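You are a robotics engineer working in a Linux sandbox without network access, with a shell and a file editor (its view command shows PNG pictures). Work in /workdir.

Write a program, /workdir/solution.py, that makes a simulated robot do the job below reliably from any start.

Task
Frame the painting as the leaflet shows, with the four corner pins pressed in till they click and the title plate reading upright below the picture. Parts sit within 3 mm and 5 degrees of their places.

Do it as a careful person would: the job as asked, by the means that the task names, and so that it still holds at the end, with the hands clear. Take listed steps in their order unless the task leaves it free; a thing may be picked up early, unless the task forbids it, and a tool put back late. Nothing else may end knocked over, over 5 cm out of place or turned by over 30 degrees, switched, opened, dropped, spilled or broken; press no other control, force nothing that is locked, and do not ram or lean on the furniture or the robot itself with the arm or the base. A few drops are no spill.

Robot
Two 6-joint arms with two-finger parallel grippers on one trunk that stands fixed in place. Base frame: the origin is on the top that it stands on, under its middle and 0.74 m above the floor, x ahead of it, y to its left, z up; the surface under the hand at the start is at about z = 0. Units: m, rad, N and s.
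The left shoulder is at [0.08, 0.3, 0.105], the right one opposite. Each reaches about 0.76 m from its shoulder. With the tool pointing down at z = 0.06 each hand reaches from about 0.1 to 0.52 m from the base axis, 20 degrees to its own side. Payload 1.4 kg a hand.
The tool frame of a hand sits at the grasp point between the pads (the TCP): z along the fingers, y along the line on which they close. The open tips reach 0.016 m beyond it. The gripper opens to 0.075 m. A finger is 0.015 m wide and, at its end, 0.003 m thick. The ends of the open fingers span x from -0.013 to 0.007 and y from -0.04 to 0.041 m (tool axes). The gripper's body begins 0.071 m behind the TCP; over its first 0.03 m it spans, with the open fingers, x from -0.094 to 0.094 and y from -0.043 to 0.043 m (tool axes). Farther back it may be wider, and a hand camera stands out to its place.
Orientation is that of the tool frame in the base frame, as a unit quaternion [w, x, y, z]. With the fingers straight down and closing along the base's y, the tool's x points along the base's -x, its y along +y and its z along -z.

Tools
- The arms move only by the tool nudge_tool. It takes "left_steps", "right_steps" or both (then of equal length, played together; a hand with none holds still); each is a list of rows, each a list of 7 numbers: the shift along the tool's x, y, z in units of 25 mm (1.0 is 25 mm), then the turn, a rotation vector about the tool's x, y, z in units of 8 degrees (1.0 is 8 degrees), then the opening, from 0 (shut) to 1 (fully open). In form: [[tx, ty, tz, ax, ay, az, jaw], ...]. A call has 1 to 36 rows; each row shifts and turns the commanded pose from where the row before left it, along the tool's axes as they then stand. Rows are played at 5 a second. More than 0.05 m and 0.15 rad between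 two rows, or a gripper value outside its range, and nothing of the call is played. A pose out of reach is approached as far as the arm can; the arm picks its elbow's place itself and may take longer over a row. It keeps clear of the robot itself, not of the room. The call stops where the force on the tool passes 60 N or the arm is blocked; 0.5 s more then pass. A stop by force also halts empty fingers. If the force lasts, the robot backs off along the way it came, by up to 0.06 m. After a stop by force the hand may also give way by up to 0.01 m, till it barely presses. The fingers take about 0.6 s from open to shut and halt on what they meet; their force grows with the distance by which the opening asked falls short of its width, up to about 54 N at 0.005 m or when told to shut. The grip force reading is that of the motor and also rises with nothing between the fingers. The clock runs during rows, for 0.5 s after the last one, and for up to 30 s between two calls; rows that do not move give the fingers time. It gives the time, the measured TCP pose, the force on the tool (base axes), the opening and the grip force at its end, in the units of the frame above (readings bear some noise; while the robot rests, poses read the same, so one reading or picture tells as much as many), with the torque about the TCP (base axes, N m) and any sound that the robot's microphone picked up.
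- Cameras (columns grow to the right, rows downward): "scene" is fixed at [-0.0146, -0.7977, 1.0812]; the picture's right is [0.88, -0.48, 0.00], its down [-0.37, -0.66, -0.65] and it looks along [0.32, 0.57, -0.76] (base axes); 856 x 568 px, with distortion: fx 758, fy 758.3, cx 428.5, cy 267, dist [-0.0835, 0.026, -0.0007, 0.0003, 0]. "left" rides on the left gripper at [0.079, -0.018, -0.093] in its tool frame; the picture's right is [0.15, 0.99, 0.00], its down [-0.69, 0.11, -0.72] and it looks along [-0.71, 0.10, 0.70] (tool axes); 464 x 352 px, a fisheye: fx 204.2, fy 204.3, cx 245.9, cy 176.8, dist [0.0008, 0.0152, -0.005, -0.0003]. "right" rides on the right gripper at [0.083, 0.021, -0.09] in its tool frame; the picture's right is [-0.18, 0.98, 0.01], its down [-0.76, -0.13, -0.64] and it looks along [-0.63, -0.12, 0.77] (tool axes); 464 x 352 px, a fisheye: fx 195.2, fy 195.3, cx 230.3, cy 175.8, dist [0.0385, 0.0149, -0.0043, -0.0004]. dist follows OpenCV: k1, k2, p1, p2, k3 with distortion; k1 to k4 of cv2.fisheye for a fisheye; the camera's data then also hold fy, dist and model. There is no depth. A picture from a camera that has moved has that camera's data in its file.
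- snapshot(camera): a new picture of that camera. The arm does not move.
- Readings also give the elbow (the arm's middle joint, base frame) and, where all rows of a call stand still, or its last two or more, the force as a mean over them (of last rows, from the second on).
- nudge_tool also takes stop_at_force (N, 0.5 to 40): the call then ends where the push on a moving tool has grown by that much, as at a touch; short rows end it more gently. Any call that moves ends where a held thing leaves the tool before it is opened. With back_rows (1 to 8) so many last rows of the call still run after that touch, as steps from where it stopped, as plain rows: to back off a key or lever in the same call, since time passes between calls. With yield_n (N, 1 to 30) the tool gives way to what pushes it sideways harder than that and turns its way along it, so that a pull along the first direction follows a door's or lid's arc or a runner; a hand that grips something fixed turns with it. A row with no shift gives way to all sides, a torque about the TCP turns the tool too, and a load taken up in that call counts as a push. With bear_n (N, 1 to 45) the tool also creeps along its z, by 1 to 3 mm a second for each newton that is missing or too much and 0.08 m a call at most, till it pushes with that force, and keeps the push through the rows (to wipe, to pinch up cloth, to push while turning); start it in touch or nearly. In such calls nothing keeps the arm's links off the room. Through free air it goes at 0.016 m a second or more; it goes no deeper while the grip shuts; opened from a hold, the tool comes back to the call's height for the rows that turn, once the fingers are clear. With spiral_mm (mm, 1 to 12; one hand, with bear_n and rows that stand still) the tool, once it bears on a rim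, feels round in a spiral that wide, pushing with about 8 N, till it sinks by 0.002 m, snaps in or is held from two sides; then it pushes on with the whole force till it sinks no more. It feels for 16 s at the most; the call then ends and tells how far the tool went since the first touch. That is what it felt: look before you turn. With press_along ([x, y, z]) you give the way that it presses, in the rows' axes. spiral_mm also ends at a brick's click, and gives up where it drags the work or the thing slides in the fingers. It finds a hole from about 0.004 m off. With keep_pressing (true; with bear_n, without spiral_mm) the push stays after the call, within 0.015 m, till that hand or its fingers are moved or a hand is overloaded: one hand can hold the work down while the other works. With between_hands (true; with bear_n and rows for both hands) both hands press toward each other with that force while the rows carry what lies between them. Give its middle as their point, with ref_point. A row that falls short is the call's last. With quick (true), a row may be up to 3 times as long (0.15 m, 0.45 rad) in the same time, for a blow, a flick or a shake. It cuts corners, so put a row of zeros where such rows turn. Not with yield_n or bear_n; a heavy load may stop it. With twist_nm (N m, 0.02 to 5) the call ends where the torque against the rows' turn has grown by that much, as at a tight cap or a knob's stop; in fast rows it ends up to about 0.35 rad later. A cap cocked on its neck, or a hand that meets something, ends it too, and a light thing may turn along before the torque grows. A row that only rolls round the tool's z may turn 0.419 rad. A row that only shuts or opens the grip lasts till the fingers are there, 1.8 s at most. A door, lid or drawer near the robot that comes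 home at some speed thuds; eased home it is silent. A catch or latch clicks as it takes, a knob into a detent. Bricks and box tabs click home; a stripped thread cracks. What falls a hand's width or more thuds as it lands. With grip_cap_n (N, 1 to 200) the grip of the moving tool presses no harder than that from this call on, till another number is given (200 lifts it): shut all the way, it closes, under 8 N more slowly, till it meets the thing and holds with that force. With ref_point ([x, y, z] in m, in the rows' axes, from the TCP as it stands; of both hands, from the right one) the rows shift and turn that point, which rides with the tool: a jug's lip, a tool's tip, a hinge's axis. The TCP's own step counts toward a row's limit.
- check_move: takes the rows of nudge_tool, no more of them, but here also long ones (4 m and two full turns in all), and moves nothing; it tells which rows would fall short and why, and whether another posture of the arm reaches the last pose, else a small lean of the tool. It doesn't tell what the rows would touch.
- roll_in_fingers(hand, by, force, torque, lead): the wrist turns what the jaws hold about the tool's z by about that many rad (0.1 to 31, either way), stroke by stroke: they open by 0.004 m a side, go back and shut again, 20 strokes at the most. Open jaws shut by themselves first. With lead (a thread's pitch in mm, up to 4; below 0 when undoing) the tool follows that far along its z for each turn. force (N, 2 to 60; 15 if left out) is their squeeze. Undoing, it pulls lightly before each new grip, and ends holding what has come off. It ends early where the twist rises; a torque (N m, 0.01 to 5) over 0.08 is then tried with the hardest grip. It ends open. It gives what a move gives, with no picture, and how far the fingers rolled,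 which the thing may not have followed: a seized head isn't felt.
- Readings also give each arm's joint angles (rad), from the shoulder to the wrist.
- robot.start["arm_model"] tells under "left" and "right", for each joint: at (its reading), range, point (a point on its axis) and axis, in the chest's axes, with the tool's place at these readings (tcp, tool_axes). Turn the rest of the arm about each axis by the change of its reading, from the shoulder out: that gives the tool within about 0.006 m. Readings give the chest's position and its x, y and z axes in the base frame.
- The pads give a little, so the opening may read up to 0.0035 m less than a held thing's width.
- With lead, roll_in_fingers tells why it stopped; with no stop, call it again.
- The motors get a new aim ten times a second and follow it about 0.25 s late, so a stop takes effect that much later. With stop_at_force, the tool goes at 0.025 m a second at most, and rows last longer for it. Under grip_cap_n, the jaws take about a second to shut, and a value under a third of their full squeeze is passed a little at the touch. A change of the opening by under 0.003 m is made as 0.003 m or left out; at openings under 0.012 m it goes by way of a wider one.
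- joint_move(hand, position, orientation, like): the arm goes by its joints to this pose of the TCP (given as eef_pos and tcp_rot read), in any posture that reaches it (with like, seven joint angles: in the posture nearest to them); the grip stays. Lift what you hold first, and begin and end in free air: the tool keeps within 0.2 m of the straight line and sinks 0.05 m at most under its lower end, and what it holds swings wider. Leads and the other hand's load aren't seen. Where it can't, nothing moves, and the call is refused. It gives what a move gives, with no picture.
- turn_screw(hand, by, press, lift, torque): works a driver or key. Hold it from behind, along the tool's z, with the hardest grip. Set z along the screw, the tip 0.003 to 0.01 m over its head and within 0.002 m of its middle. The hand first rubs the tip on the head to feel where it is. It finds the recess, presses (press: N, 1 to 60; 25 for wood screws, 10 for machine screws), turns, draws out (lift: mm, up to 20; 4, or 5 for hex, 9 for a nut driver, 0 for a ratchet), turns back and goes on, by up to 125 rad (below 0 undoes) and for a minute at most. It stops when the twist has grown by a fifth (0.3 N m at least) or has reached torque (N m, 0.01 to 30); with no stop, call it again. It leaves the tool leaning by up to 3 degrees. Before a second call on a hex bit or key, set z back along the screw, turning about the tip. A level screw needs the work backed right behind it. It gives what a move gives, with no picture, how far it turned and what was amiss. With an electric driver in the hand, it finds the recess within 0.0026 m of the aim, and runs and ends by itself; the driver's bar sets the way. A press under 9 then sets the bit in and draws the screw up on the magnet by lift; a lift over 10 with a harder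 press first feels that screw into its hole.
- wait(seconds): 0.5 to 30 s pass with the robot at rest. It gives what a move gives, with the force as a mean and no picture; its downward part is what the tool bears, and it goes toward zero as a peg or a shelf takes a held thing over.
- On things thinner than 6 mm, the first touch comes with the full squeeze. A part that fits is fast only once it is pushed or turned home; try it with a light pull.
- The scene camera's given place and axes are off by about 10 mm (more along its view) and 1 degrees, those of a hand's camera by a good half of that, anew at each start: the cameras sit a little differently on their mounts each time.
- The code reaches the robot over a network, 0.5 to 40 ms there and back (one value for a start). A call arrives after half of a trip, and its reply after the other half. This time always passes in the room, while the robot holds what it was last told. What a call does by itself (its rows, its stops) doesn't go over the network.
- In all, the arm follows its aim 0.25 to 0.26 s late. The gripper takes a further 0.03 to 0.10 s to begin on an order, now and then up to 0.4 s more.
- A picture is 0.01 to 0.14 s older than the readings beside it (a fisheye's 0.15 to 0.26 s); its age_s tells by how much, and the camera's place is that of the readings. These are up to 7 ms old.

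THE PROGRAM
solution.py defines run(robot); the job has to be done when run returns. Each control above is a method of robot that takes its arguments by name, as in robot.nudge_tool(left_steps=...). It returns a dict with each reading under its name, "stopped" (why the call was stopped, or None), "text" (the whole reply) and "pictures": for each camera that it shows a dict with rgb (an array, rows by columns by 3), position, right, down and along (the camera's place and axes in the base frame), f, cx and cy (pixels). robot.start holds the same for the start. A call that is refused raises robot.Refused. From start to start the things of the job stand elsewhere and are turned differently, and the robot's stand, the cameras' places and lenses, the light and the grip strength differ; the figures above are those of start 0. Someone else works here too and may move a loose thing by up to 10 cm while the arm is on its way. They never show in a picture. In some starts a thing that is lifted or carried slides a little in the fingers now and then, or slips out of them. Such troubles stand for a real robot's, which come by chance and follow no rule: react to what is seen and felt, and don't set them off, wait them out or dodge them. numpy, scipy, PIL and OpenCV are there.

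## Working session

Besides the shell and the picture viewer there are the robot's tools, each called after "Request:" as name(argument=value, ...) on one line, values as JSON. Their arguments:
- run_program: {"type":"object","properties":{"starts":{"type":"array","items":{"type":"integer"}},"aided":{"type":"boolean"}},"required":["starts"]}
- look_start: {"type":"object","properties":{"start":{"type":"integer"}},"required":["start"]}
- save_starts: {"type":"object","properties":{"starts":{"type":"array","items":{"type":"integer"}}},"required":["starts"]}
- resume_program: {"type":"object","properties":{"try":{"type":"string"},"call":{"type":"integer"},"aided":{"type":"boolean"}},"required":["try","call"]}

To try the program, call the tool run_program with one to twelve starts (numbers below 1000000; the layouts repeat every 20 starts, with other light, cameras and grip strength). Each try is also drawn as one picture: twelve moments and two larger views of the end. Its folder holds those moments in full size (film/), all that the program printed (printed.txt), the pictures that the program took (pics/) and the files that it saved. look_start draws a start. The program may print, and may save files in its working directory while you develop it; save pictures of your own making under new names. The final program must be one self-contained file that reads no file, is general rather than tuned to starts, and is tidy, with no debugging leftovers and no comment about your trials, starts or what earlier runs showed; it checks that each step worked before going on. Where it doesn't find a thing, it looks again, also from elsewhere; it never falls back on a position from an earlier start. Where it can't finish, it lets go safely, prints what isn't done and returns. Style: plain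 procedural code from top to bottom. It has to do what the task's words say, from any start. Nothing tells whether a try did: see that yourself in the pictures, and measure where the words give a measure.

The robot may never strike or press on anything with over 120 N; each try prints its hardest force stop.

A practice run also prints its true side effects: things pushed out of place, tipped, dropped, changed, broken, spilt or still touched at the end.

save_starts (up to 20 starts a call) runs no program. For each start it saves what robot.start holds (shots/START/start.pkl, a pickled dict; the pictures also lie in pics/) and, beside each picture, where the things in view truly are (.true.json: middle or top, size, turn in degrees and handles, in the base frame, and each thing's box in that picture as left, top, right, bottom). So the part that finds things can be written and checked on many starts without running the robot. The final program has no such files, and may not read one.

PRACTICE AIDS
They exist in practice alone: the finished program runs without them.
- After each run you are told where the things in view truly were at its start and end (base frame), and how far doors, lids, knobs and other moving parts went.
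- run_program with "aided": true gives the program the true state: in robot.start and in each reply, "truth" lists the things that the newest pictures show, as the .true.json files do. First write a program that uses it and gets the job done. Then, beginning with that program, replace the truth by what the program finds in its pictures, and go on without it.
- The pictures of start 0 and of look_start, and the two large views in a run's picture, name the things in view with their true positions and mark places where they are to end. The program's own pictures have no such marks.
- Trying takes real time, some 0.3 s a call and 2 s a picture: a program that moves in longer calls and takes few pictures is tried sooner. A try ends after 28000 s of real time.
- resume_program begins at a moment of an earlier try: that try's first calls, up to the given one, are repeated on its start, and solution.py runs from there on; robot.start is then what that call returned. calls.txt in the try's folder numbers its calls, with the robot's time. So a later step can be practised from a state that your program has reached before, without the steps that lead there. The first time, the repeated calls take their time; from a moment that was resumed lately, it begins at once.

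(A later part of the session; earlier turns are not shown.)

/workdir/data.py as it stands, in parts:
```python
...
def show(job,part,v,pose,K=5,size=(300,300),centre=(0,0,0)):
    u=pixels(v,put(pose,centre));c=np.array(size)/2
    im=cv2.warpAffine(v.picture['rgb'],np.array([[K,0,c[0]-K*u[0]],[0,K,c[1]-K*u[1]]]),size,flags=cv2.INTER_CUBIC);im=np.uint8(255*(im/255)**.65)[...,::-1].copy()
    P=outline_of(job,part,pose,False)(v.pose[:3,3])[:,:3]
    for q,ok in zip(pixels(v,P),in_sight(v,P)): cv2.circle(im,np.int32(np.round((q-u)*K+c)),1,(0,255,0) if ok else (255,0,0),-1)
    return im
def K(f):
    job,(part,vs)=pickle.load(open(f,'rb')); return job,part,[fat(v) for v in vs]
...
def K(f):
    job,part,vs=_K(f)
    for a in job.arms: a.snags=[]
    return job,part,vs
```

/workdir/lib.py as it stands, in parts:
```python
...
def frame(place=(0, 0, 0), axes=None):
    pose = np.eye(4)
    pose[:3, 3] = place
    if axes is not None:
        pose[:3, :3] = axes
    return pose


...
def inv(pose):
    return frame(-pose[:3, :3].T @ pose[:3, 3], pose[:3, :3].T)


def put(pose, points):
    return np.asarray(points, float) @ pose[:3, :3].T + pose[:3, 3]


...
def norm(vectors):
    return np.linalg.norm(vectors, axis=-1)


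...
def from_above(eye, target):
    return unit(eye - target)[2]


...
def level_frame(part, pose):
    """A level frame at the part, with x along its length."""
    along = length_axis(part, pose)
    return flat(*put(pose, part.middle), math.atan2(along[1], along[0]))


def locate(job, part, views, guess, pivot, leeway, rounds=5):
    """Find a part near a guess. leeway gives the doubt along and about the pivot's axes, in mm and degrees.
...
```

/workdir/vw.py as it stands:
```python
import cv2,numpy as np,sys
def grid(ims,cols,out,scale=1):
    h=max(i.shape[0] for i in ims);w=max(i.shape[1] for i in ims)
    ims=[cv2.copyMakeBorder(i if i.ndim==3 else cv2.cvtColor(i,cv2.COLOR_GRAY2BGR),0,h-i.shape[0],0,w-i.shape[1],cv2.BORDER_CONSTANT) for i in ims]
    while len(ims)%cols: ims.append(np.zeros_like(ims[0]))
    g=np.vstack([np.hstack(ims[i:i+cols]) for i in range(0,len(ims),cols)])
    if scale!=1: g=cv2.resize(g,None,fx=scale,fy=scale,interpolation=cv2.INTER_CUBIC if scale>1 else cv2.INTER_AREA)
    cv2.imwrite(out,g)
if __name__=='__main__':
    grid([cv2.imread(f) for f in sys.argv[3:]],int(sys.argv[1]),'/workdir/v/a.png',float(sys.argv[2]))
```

```bash
cd /workdir && sed -n '/call 455/,/call 700/p' runs/049_start25/out.txt | cut -c1-260 | head -50
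```

```text
=== MARK set_pin call 455 t 939.6 real 876 cpu 96
plan corner pin [ 0.324 -0.066 -0.001] (4.1, True)
  not at its place corner pin 0.64
plan corner pin [ 0.325 -0.067 -0.001] (4.1, True)
  not at its place corner pin 0.65
  not at its place corner pin 0.57
plan corner pin [ 0.325 -0.067 -0.001] (4.1, True)
  not at its place corner pin 0.61
plan corner pin [ 0.324 -0.069 -0.001] (4.1, True)
  not at its place corner pin 0.5
plan corner pin [ 0.324 -0.067 -0.001] (4.1, True)
  not at its place corner pin 0.59
plan corner pin [ 0.323 -0.069 -0.001] (4.1, True)
  not at its place corner pin 0.59
plan corner pin [ 0.326 -0.066 -0.001] (4.2, True)
  not at its place corner pin 0.55
plan corner pin [ 0.326 -0.066 -0.001] (4.1, True)
  not at its place corner pin 0.61
plan corner pin [ 0.324 -0.068 -0.001] (4.1, True)
  not at its place corner pin 0.58
TROUBLE the corner pin could not be picked up
=== MARK set_pin call 597 t 1351.5 real 1185 cpu 194
plan corner pin [ 0.325 -0.066 -0.001] (4.1, True)
  not at its place corner pin 0.59
plan corner pin [ 0.325 -0.067 -0.001] (4.1, True)
  not at its place corner pin 0.56
plan corner pin [ 0.325 -0.066 -0.001] (4.1, True)
  not at its place corner pin 0.55
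plan corner pin [ 0.325 -0.066 -0.001] (4.1, True)
  not at its place corner pin 0.64
take corner pin right score 0.67 [-2.16 -1.49  3.95] [ 7.63 -0.06  7.58] cost 4.1 [ 0.46 -0.54 -0.71]
  opening 0.0146 0.0156 [ 2.08 -0.59  0.63] [-0.1   0.21 -0.22]
  in hand 0.7 [1.   0.05 0.19] [ 0.   -0.15  0.02] 0.0146
    view right True [] [-1. -3. 17.]  sight 0.72 [ 1.12  0.66 33.37] [ 0.7  -2.31  0.18] change [-0.7   0.69 -1.33] [ 0.03 -2.48  0.08]
  dip 5 [-0.1 -0.4  3. ] 0.8 1 ->[ 0.2  0.8 -0. ] 2[ 0.4  0.6 -2.5] 2[-0.3  0.1 -5.3] 2[-0.6  0.7 -9.1] 2[  0.3   0.3 -12.1] 2   T  paint [-0. -0. -4.] corne [-0. -0. 13.] y-31 t0 | corne [-0.  1. 12.] y-21 t0 | corne [ 0. -1. 12.] y16 t0 | corne [ 1.  0. 28.]
   T  paint [-0. -0. -4.] corne [-0. -0. 13.] y-31 t0 | corne [-0.  1. 12.] y-21 t0 | corne [ 0. -1. 12.] y16 t0 | corne [ 1.  1. 29.] y-36 t1
  press right 0.79 [ 0.12  0.88 14.3 ] [-4.82  0.68  0.  ] [ 0.14  0.1  -0.98] 0.0105 0.015[ 0  0 -5] 6[-1  0 -9] 3[ -1   0 -10] 8[  0  -1 -11] 12[  0  -1 -12] 17[  0  -1 -13] 21[  0  -1 -14] 25[  0  -3 -17] 28[  1  -3 -20] 29[  1  -3 -22] 33[  0  -3 -22] 38[ 
  seat corner pin 0.86 [0.25 0.36 7.63] [ 0.08  0.21 -0.  ]
  press right 0.81 [ 0.02 -0.36  7.14] [  -0.62   -0.99 -149.99] [ 0.  0. -1.] 0.004 0.0148[ 1  1 -1] 9[ 0  0 -2] 12[ 0  0 -4] 16[ 1  0 -7] 15[ 1  0 -8] 21[  1  -1 -10] 24[  2  -1 -12] 26[  2  -2 -15] 28[  1  -2 -16] 31[  2  -2 -17] 35[  3  -2 -17] 41[  2  -1 
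  seat corner pin 0.85 [0.45 0.29 2.2 ] [-0.7   0.41 -0.03]
  press right 0.76 [-0.46 -0.52  2.05] [   3.15    0.79 -149.99] [ 0.14  0.1  -0.98] 0.004 0.0146[ 0  0 -1] 9   ! 751 {'heard': 'snap'} None
[ 0  0 -4] 11   T  paint [-1.  1. -3.] corne [-1. -1. 13.] y-31 t0 | corne [-0.  0. 12.] y-21 t0 | corne [ 0. -0. 12.] y16 t0 | corne [ 0.  0. 12.] y-33 t1
=== MARK set_pin call 755 t 1671.6 real 1479 cpu 236
plan title plate [-0.393 -0.052 -0.001] (3.4, True)
take title plate left score 0.9 [-1.93  0.48  0.42] [-0.21  0.73  0.35] cost 3.4 [-0.09 -0.13 -0.99]
  opening 0.0144 0.0154 [ 0.63  1.15 -1.42] [ 0.08 -0.01 -0.48]
  in hand 0.89 [ 0.02 -0.01 -0.17] [-0.   -0.01 -0.24] 0.0144
    view left True [] [-9. -3. 11.]    view right True [] [23. -3. 10.]    view right True [] [25. -6. 10.]    view right True [[0.9, -1.3, 3.0]] [16.  1. 18.]  sight 0.74 [-1.66 -1.14 20.22] [-0.04 -0.15 -0.07] change [ 1.12 -0.63 -0.97] [-0.01 -0.47  0.12]
  dip 5 [ 0.  -0.2  2.6] 0.1 2 ->[0.6 0.1 0.6] 2[-0.1 -0.2 -1.2] 3[-0.1 -0.2 -3.9] 2[-0.2 -0.2 -6.4] 2[-0.6 -0.5 -7.4] 7[-0.2 -0.3 -8.2] 15   T  paint [ 2.  1. -2.] title [ 0. -0. 18.] y0 t0
   T  paint [ 2.  1. -2.] title [ 0. -0. 18.] y0 t0
```

```bash
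cd /workdir && ls runs/049_start24/k*again.pkl | wc -l; ls runs/049_start24/k*.pkl | tr '\n' ' ' | sed 's/runs\/049_start24\///g'; echo; ls runs/049_start25/k*.pkl | tr '\n' ' ' | sed 's/runs\/049_start25\///g'; cat t42.py; cat crop.py
```

```text
79
k001_again.pkl k002_again.pkl k003_again.pkl k004_again.pkl k005_hand.pkl k006_rail.pkl k007_again.pkl k008_again.pkl k009_again.pkl k010_again.pkl k011_again.pkl k012_again.pkl k013_hand.pkl k014_rail.pkl k015_again.pkl k016_again.pkl k017_hand.pkl k018_rail.pkl k019_rail.pkl k020_rail.pkl k021_rail.pkl k022_again.pkl k023_again.pkl k024_hand.pkl k025_rail.pkl k026_again.pkl k027_again.pkl k028_hand.pkl k029_rail.pkl k030_rail.pkl k031_rail.pkl k032_again.pkl k033_again.pkl k034_hand.pkl k035_rail.pkl k036_rail.pkl k037_again.pkl k038_again.pkl k039_hand.pkl k040_rail.pkl k041_rail.pkl k042_again.pkl k043_again.pkl k044_hand.pkl k045_sight.pkl k046_press.pkl k047_again.pkl k048_again.pkl k049_again.pkl k050_again.pkl k051_hand.pkl k052_again.pkl k053_again.pkl k054_again.pkl k055_again.pkl k056_again.pkl k057_again.pkl k058_again.pkl k059_again.pkl k060_again.pkl k061_hand.pkl k062_again.pkl k063_again.pkl k064_again.pkl k065_again.pkl k066_again.pkl k067_again.pkl k068_again.pkl k069_again.pkl k070_again.pkl k071_again.pkl k072_again.pkl k073_again.pkl k074_again.pkl k075_again.pkl k076_again.pkl k077_again.pkl k078_again.pkl k079_again.pkl k080_again.pkl k081_again.pkl k082_again.pkl k083_again.pkl k084_again.pkl k085_again.pkl k086_again.pkl k087_again.pkl k088_hand.pkl k089_again.pkl k090_again.pkl k091_again.pkl k092_again.pkl k093_again.pkl k094_again.pkl k095_again.pkl k096_again.pkl k097_hand.pkl k098_sight.pkl k099_press.pkl k100_seat.pkl k101_press.pkl k102_again.pkl k103_again.pkl k104_hand.pkl k105_sight.pkl k106_press.pkl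 k107_again.pkl k108_again.pkl k109_again.pkl k110_again.pkl k111_again.pkl k112_again.pkl k113_hand.pkl k114_sight.pkl k115_press.pkl k116_seat.pkl k117_press.pkl k118_again.pkl k119_again.pkl k120_hand.pkl k121_sight.pkl k122_seat.pkl 
k001_again.pkl k002_again.pkl k003_again.pkl k004_again.pkl k005_hand.pkl k006_rail.pkl k007_again.pkl k008_again.pkl k009_hand.pkl k010_rail.pkl k011_again.pkl k012_again.pkl k013_hand.pkl k014_rail.pkl k015_rail.pkl k016_again.pkl k017_again.pkl k018_hand.pkl k019_rail.pkl k020_rail.pkl k021_again.pkl k022_again.pkl k023_hand.pkl k024_sight.pkl k025_press.pkl k026_again.pkl k027_again.pkl k028_hand.pkl k029_sight.pkl k030_press.pkl k031_again.pkl k032_again.pkl k033_again.pkl k034_again.pkl k035_again.pkl k036_again.pkl k037_again.pkl k038_again.pkl k039_hand.pkl k040_again.pkl k041_again.pkl k042_hand.pkl k043_sight.pkl k044_press.pkl k045_again.pkl k046_again.pkl k047_again.pkl k048_again.pkl k049_again.pkl k050_again.pkl k051_again.pkl k052_again.pkl k053_again.pkl k054_again.pkl k055_again.pkl k056_again.pkl k057_again.pkl k058_again.pkl k059_again.pkl k060_again.pkl k061_again.pkl k062_again.pkl k063_again.pkl k064_again.pkl k065_again.pkl k066_again.pkl k067_again.pkl k068_again.pkl k069_again.pkl k070_again.pkl k071_again.pkl k072_hand.pkl k073_sight.pkl k074_press.pkl k075_seat.pkl k076_press.pkl k077_seat.pkl k078_press.pkl k079_again.pkl k080_again.pkl k081_hand.pkl k082_sight.pkl k083_seat.pkl k084_again.pkl k085_again.pkl k086_hand.pkl k087_sight.pkl k088_seat.pkl from data import *
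import sys
rows=[]
for f in sys.argv[1:]:
    job,part,vs=K(f)
    arm=next(a for a in job.arms if a.held is not None)
    pose=hand_now(arm)@part.grip
    loc=put(inv(job.painting),pose[:3,3]); seat=frame(np.r_[np.sign(loc[:2])*CORNER,RAIL_HEIGHT]*job.scale)
    hole=put(job.painting,seat[:3,3])
    for v in vs[:2]: rows.append(show2(job,part,v,[pose],hole[None],hole+UP*.015,K=4,size=(330,380)))
cv2.imwrite('v/a.png',np.vstack([np.hstack((rows[i:i+4]+[rows[0]*0]*4)[:4]) for i in range(0,len(rows),4)]))
import pickle,sys
from lib import *
from vw import grid as G
def straight(v,t,half,n=300,gamma=.7):
    e=v.pose[:3,3];z=unit(np.array(t)-e);x=unit(np.cross(z,UP));F=frame(t,np.c_[x,np.cross(z,x),z])
    at=np.float32(pixels(v,put(F,grid((half,half),2*half/n))))
    im=cv2.remap(v.picture['rgb'],at,None,cv2.INTER_CUBIC)
    return np.uint8(255*(im/255.)**gamma)[...,::-1].copy()
if __name__=='__main__':
    job,views=pickle.load(open(sys.argv[1]+'/job.pkl','rb'))
    idx=eval(sys.argv[2]);G([straight(views[i],views[i].target,float(sys.argv[3]),int(sys.argv[4])) for i in idx],int(sys.argv[5]),'v/a.png',1)
```

```bash
cd /workdir && cat > t46.py <<'E'
from data import *
import sys
rows=[]
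for f in sys.argv[1:]:
    job,part,vs=K(f)
    for v in vs[:2]:
        im=show(job,part,v,part.pose,K=2,size=(330,300)); cv2.putText(im,f[-22:-4],(5,15),0,.5,(0,0,255),1); rows.append(im)
cv2.imwrite('v/a.png',np.vstack([np.hstack((rows[i:i+4]+[rows[0]*0]*4)[:4]) for i in range(0,len(rows),4)]))
E
python3 t46.py runs/049_start24/k0{52,53,62,63,64,65,66,67}_again.pkl runs/049_start25/k0{45,46,47,48}_again.pkl
```

```text
(no output)
```

View /workdir/v/a.png

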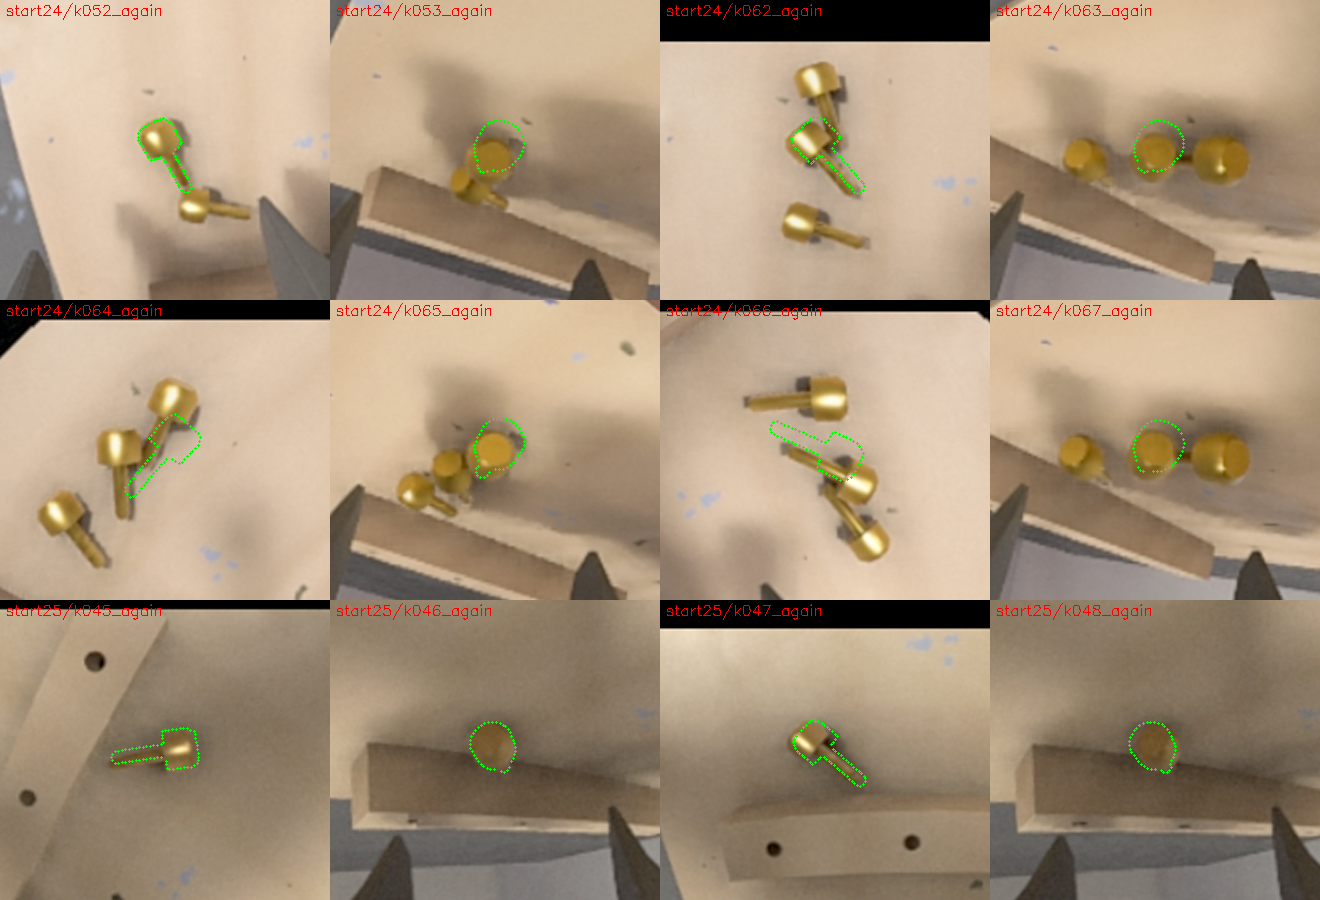

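```bash
cd /workdir && cat > t47.py <<'E'
from data import *
import sys
for f in sorted(glob.glob('runs/049_*/k*_again.pkl')):
    job,part,vs=K(f)
    if part.kind!='pin': continue
    v=vs[0]; g=part.pose
    el=from_above(v.pose[:3,3],g[:3,3]); d=norm(v.pose[:3,3]-g[:3,3])
    if d>0.17 and el>0.7: continue
    out=[]
    for lw in ((2,5,.8,.1,1,5),(2,5,2,.1,1,5)):
        p,s=locate(job,part,[v],g,level_frame(part,g),lw,8); out.append(f"{s:.2f} {(put(inv(level_frame(part,g)),put(p,part.middle))*1000).round(1)}")
    e=[]
    for dy in (-.035,.035):
        g2=level_frame(part,g)@frame((0,dy,0))@inv(level_frame(part,g))@g
        e.append(round(locate(job,part,[v],g2,level_frame(part,g2),(2,5,2,.1,1,5),8)[1],2))
    print(f[9:21],round(el,2),round(d,2),*out,e)
E
python3 t47.py 2>&1 | tail -70
```

```text
start24/k084 0.96 0.15 0.35 [ 2.6  5.1 -0. ] 0.39 [ 4.4  5.  -0.3] [np.float64(0.01), np.float64(0.35)]
start24/k085 0.35 0.15 0.48 [-0.2 -5.4  0.1] 0.78 [-1.2 -0.1  3.1] [np.float64(0.77), np.float64(0.4)]
start24/k086 0.99 0.15 0.17 [ -0.4 -15.5   0.1] 0.29 [  5.2 -16.5   1.3] [np.float64(0.14), np.float64(0.32)]
start24/k087 0.83 0.16 0.91 [1.5 2.5 0. ] 0.91 [ 1.5  2.4 -0.1] [np.float64(0.22), np.float64(0.08)]
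start24/k089 1.0 0.17 0.88 [ 0.5  3.5 -0. ] 0.88 [ 0.5  3.5 -0. ] [np.float64(0.3), np.float64(0.21)]
start24/k090 0.37 0.15 0.67 [-0.8 -0.9  0.3] 0.87 [-1.1 -0.1  2.5] [np.float64(0.75), np.float64(0.12)]
start24/k092 0.37 0.15 0.57 [-0.1 -3.2  0.2] 0.86 [-1.1 -3.3  3.5] [np.float64(0.75), np.float64(0.11)]
start24/k093 0.93 0.15 0.28 [ 0.3  2.7 -0. ] 0.29 [ 0.2  2.4 -0.1] [np.float64(0.65), np.float64(0.09)]
start24/k094 0.36 0.15 0.56 [-1.1 -1.2  0.4] 0.87 [-0.9 -0.5  4.2] [np.float64(0.67), np.float64(0.12)]
start24/k095 1.0 0.16 0.44 [-0.7 -1.3  0. ] 0.43 [-0.7 -1.3  0.2] [np.float64(0.35), np.float64(0.51)]
start24/k096 0.35 0.15 0.52 [-0.1 -5.7  0.1] 0.86 [-0.8 -4.2  3.5] [np.float64(0.66), np.float64(0.1)]
start24/k102 0.99 0.16 0.34 [ 0.4 -2.4 -0. ] 0.35 [-0.1 -2.2 -0.1] [np.float64(0.01), np.float64(0.03)]
start24/k103 1.0 0.16 0.90 [-0.3  0.2  0. ] 0.90 [-0.4  0.1  0.6] [np.float64(0.01), np.float64(0.06)]
start24/k107 0.98 0.16 0.90 [-0.1  0.5  0. ] 0.91 [ 0.   0.5 -0. ] [np.float64(-0.06), np.float64(0.04)]
start24/k108 0.35 0.15 0.58 [ 0.2 -0.9 -0. ] 0.86 [-1.  -0.2  2.1] [np.float64(0.03), np.float64(0.25)]
start24/k109 0.96 0.17 0.09 [-0.   0.1 -0. ] 0.09 [-0.1 -0.1 -0.2] [np.float64(0.09), np.float64(-0.04)]
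start24/k110 0.35 0.15 0.54 [-0.2  0.3  0.1] 0.75 [-0.8  0.5  1.8] [np.float64(0.05), np.float64(0.15)]
start24/k111 0.99 0.15 0.61 [ 8.9  1.4 -0.1] 0.45 [ 6.3  1.5 -0.8] [np.float64(0.02), np.float64(-0.04)]
start24/k112 0.35 0.15 0.62 [-0.5 -0.2  0.3] 0.75 [-0.3  0.1  1.3] [np.float64(0.02), np.float64(0.1)]
start25/k021 0.99 0.17 0.78 [ 2.6 -1.5  0.1] 0.78 [ 2.7 -1.6  0.4] [np.float64(0.17), np.float64(0.06)]
start25/k022 0.99 0.17 0.79 [-0.2  0.6  0.1] 0.79 [-0.3  0.6  0.5] [np.float64(0.22), np.float64(-0.02)]
start25/k026 0.95 0.15 0.83 [ 0.1  0.2 -0.1] 0.83 [ 0.1  0.2 -0.4] [np.float64(0.02), np.float64(0.0)]
start25/k031 0.95 0.16 0.67 [-0.5 -0.6  0. ] 0.66 [-0.5 -0.6  0.2] [np.float64(0.02), np.float64(0.1)]
start25/k032 0.37 0.15 0.60 [ 0.6 -1.1 -0.1] 0.60 [ 0.4 -1.  -0.3] [np.float64(0.0), np.float64(0.12)]
start25/k034 0.73 0.16 0.64 [ 3.8 -1.7  0.1] 0.62 [ 3.5 -1.8  0.1] [np.float64(0.06), np.float64(0.03)]
start25/k036 0.38 0.15 0.55 [-0.5 -2.   0.4] 0.56 [ 0.  -2.2  0.6] [np.float64(0.06), np.float64(0.14)]
start25/k038 0.69 0.16 0.64 [2.4 0.1 0. ] 0.65 [2.5 0.1 0.1] [np.float64(0.05), np.float64(0.09)]
start25/k040 0.93 0.16 0.91 [ 0.2 13.7 -0.1] 0.91 [ 0.2 13.7 -0.4] [np.float64(0.11), np.float64(0.91)]
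start25/k045 0.99 0.17 0.76 [-1.6 -1.1  0. ] 0.76 [-1.4 -1.1  0.2] [np.float64(0.01), np.float64(0.16)]
start25/k046 0.37 0.15 0.64 [ 0.1  0.2 -0.1] 0.64 [ 0.   0.1 -0.1] [np.float64(0.07), np.float64(0.04)]
start25/k048 0.38 0.15 0.65 [-0.8 -1.8  0.4] 0.65 [-0.3 -1.9  0.7] [np.float64(0.04), np.float64(0.13)]
start25/k049 1.0 0.14 0.36 [ 1.6  4.6 -0.1] 0.37 [-4.5  5.3 -0.4] [np.float64(0.2), np.float64(0.26)]
start25/k051 0.38 0.15 0.60 [0.1 0.2 0.1] 0.58 [0.3 0.1 0.2] [np.float64(0.01), np.float64(0.11)]
start25/k053 0.38 0.15 0.50 [-0.2 -1.9  0.2] 0.49 [ 0.2 -1.9  0.5] [np.float64(0.08), np.float64(0.11)]
start25/k055 0.38 0.15 0.60 [-0.6  0.6  0.5] 0.60 [0.1 0.5 0.8] [np.float64(0.03), np.float64(0.14)]
start25/k057 0.38 0.15 0.60 [-0.3 -1.3  0.1] 0.60 [-0.2 -1.3  0.2] [np.float64(0.07), np.float64(0.13)]
start25/k058 0.93 0.15 0.72 [-1.7 -1.4 -0. ] 0.71 [-1.7 -1.5  0.1] [np.float64(0.04), np.float64(0.1)]
start25/k059 0.38 0.15 0.59 [ 0.8 -0.5 -0.2] 0.58 [ 0.4 -0.4 -0.4] [np.float64(0.08), np.float64(0.04)]
start25/k060 0.97 0.17 0.75 [-0.9  0.3 -0. ] 0.75 [-0.9  0.3  0. ] [np.float64(0.0), np.float64(0.13)]
start25/k061 0.38 0.15 0.61 [ 0.8 -0.2 -0.2] 0.60 [ 0.5 -0.1 -0.4] [np.float64(0.06), np.float64(0.11)]
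start25/k062 0.98 0.17 0.75 [2.1 0.1 0. ] 0.75 [ 2.1  0.1 -0. ] [np.float64(0.01), np.float64(0.15)]
start25/k063 0.38 0.15 0.58 [-0.6 -1.9  0.2] 0.58 [ 0.1 -1.9  0.3] [np.float64(0.05), np.float64(0.08)]
start25/k064 0.94 0.16 0.66 [-0.9 -0.6  0. ] 0.69 [-1.5 -0.8  0. ] [np.float64(0.05), np.float64(0.08)]
start25/k065 0.38 0.16 0.57 [ 0.5 -0.3  0. ] 0.59 [ 0.4 -0.3  0.1] [np.float64(0.04), np.float64(0.04)]
start25/k067 0.37 0.16 0.55 [ 0.2 -1.4 -0.1] 0.55 [ 0.3 -1.5 -0.1] [np.float64(-0.02), np.float64(0.12)]
start25/k068 1.0 0.17 0.73 [-1.7 -2.4  0. ] 0.73 [-1.7 -2.4  0.1] [np.float64(0.03), np.float64(0.17)]
start25/k069 0.38 0.15 0.56 [ 0.4 -0.5 -0. ] 0.59 [ 0.5 -0.4  0.1] [np.float64(-0.0), np.float64(0.12)]
start25/k071 0.38 0.16 0.64 [-0.2  0.1  0.1] 0.63 [-0.  -0.   0.3] [np.float64(-0.0), np.float64(0.12)]
start33/k050 1.0 0.17 0.89 [-2.7 -0.5  0.1] 0.89 [-2.7 -0.7  0.6] [np.float64(0.21), np.float64(0.1)]
start33/k051 0.99 0.17 0.15 [  2.4 -19.3   0.1] 0.10 [  0.5 -11.2   0.3] [np.float64(0.17), np.float64(0.29)]
start33/k052 0.98 0.16 0.87 [2.  1.3 0.2] 0.86 [1.7 1.3 1.1] [np.float64(0.08), np.float64(0.03)]
start33/k053 0.95 0.15 0.38 [-0.2 -1.3  0. ] 0.41 [-0.3 -1.1  0. ] [np.float64(0.18), np.float64(0.03)]
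start33/k054 0.99 0.16 0.92 [-1.8  2.4 -0. ] 0.92 [-1.7  2.4 -0.2] [np.float64(0.05), np.float64(0.22)]
start33/k055 0.85 0.16 0.88 [ 2.7 -1.5  0.3] 0.88 [ 2.1 -1.4  1. ] [np.float64(-0.06), np.float64(0.15)]
start33/k057 0.99 0.16 0.91 [-2.2  0.9 -0.1] 0.91 [-2.2  0.9 -0.2] [np.float64(0.12), np.float64(0.1)]
start33/k058 0.99 0.17 0.92 [-0.4  2.1 -0. ] 0.92 [-0.1  2.1 -0.3] [np.float64(0.11), np.float64(0.09)]
start33/k064 0.96 0.14 0.91 [ 0.4  2.1 -0. ] 0.91 [0.4 2.  0.1] [np.float64(0.04), np.float64(0.0)]
start33/k065 0.67 0.15 0.90 [-0.  -0.4  0.1] 0.90 [-0.3 -0.4  0.3] [np.float64(0.0), np.float64(-0.07)]
start33/k067 0.93 0.14 0.92 [-1.6 -4.4 -0.2] 0.92 [-1.3 -4.4 -0.8] [np.float64(0.04), np.float64(-0.02)]
start33/k068 0.52 0.15 0.89 [-1.8  1.   0.6] 0.89 [-0.8  1.1  1.3] [np.float64(0.09), np.float64(-0.03)]
start33/k082 0.93 0.13 0.91 [ 2.3 -1.3  0. ] 0.91 [ 2.3 -1.3 -0. ] [np.float64(-0.0), np.float64(0.07)]
start33/k083 0.41 0.15 0.76 [0.5 1.  0. ] 0.74 [0.3 0.9 0.1] [np.float64(0.2), np.float64(0.1)]
start33/k088 0.98 0.15 0.85 [ 2.9 -2.   0.3] 0.86 [ 2.7 -1.9  1.5] [np.float64(0.08), np.float64(-0.02)]
start33/k089 0.95 0.14 0.89 [-0.4  2.5  0.2] 0.89 [-0.4  2.6  0.7] [np.float64(0.13), np.float64(0.02)]
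start33/k090 0.96 0.15 0.79 [-4.3  1.6 -0. ] 0.79 [-4.3  1.6 -0. ] [np.float64(0.17), np.float64(-0.01)]
start33/k091 0.96 0.15 0.90 [ 0.6 -0.2 -0. ] 0.91 [ 0.8 -0.2  0.1] [np.float64(0.08), np.float64(-0.01)]
start33/k092 0.96 0.15 0.49 [-1.4  0.5 -0.1] 0.48 [-1.5  0.6 -0.1] [np.float64(0.05), np.float64(-0.0)]
start33/k093 1.0 0.16 0.89 [-3.4  2.6  0. ] 0.86 [-3.   2.8 -0.4] [np.float64(-0.01), np.float64(-0.02)]
start33/k094 0.55 0.15 0.89 [ 2.3 -2.6  0.1] 0.89 [ 2.3 -2.4  0.3] [np.float64(0.25), np.float64(0.09)]
start33/k096 0.94 0.15 0.85 [1.1 1.9 0.1] 0.87 [1.  1.7 0.3] [np.float64(0.03), np.float64(0.0)]
```

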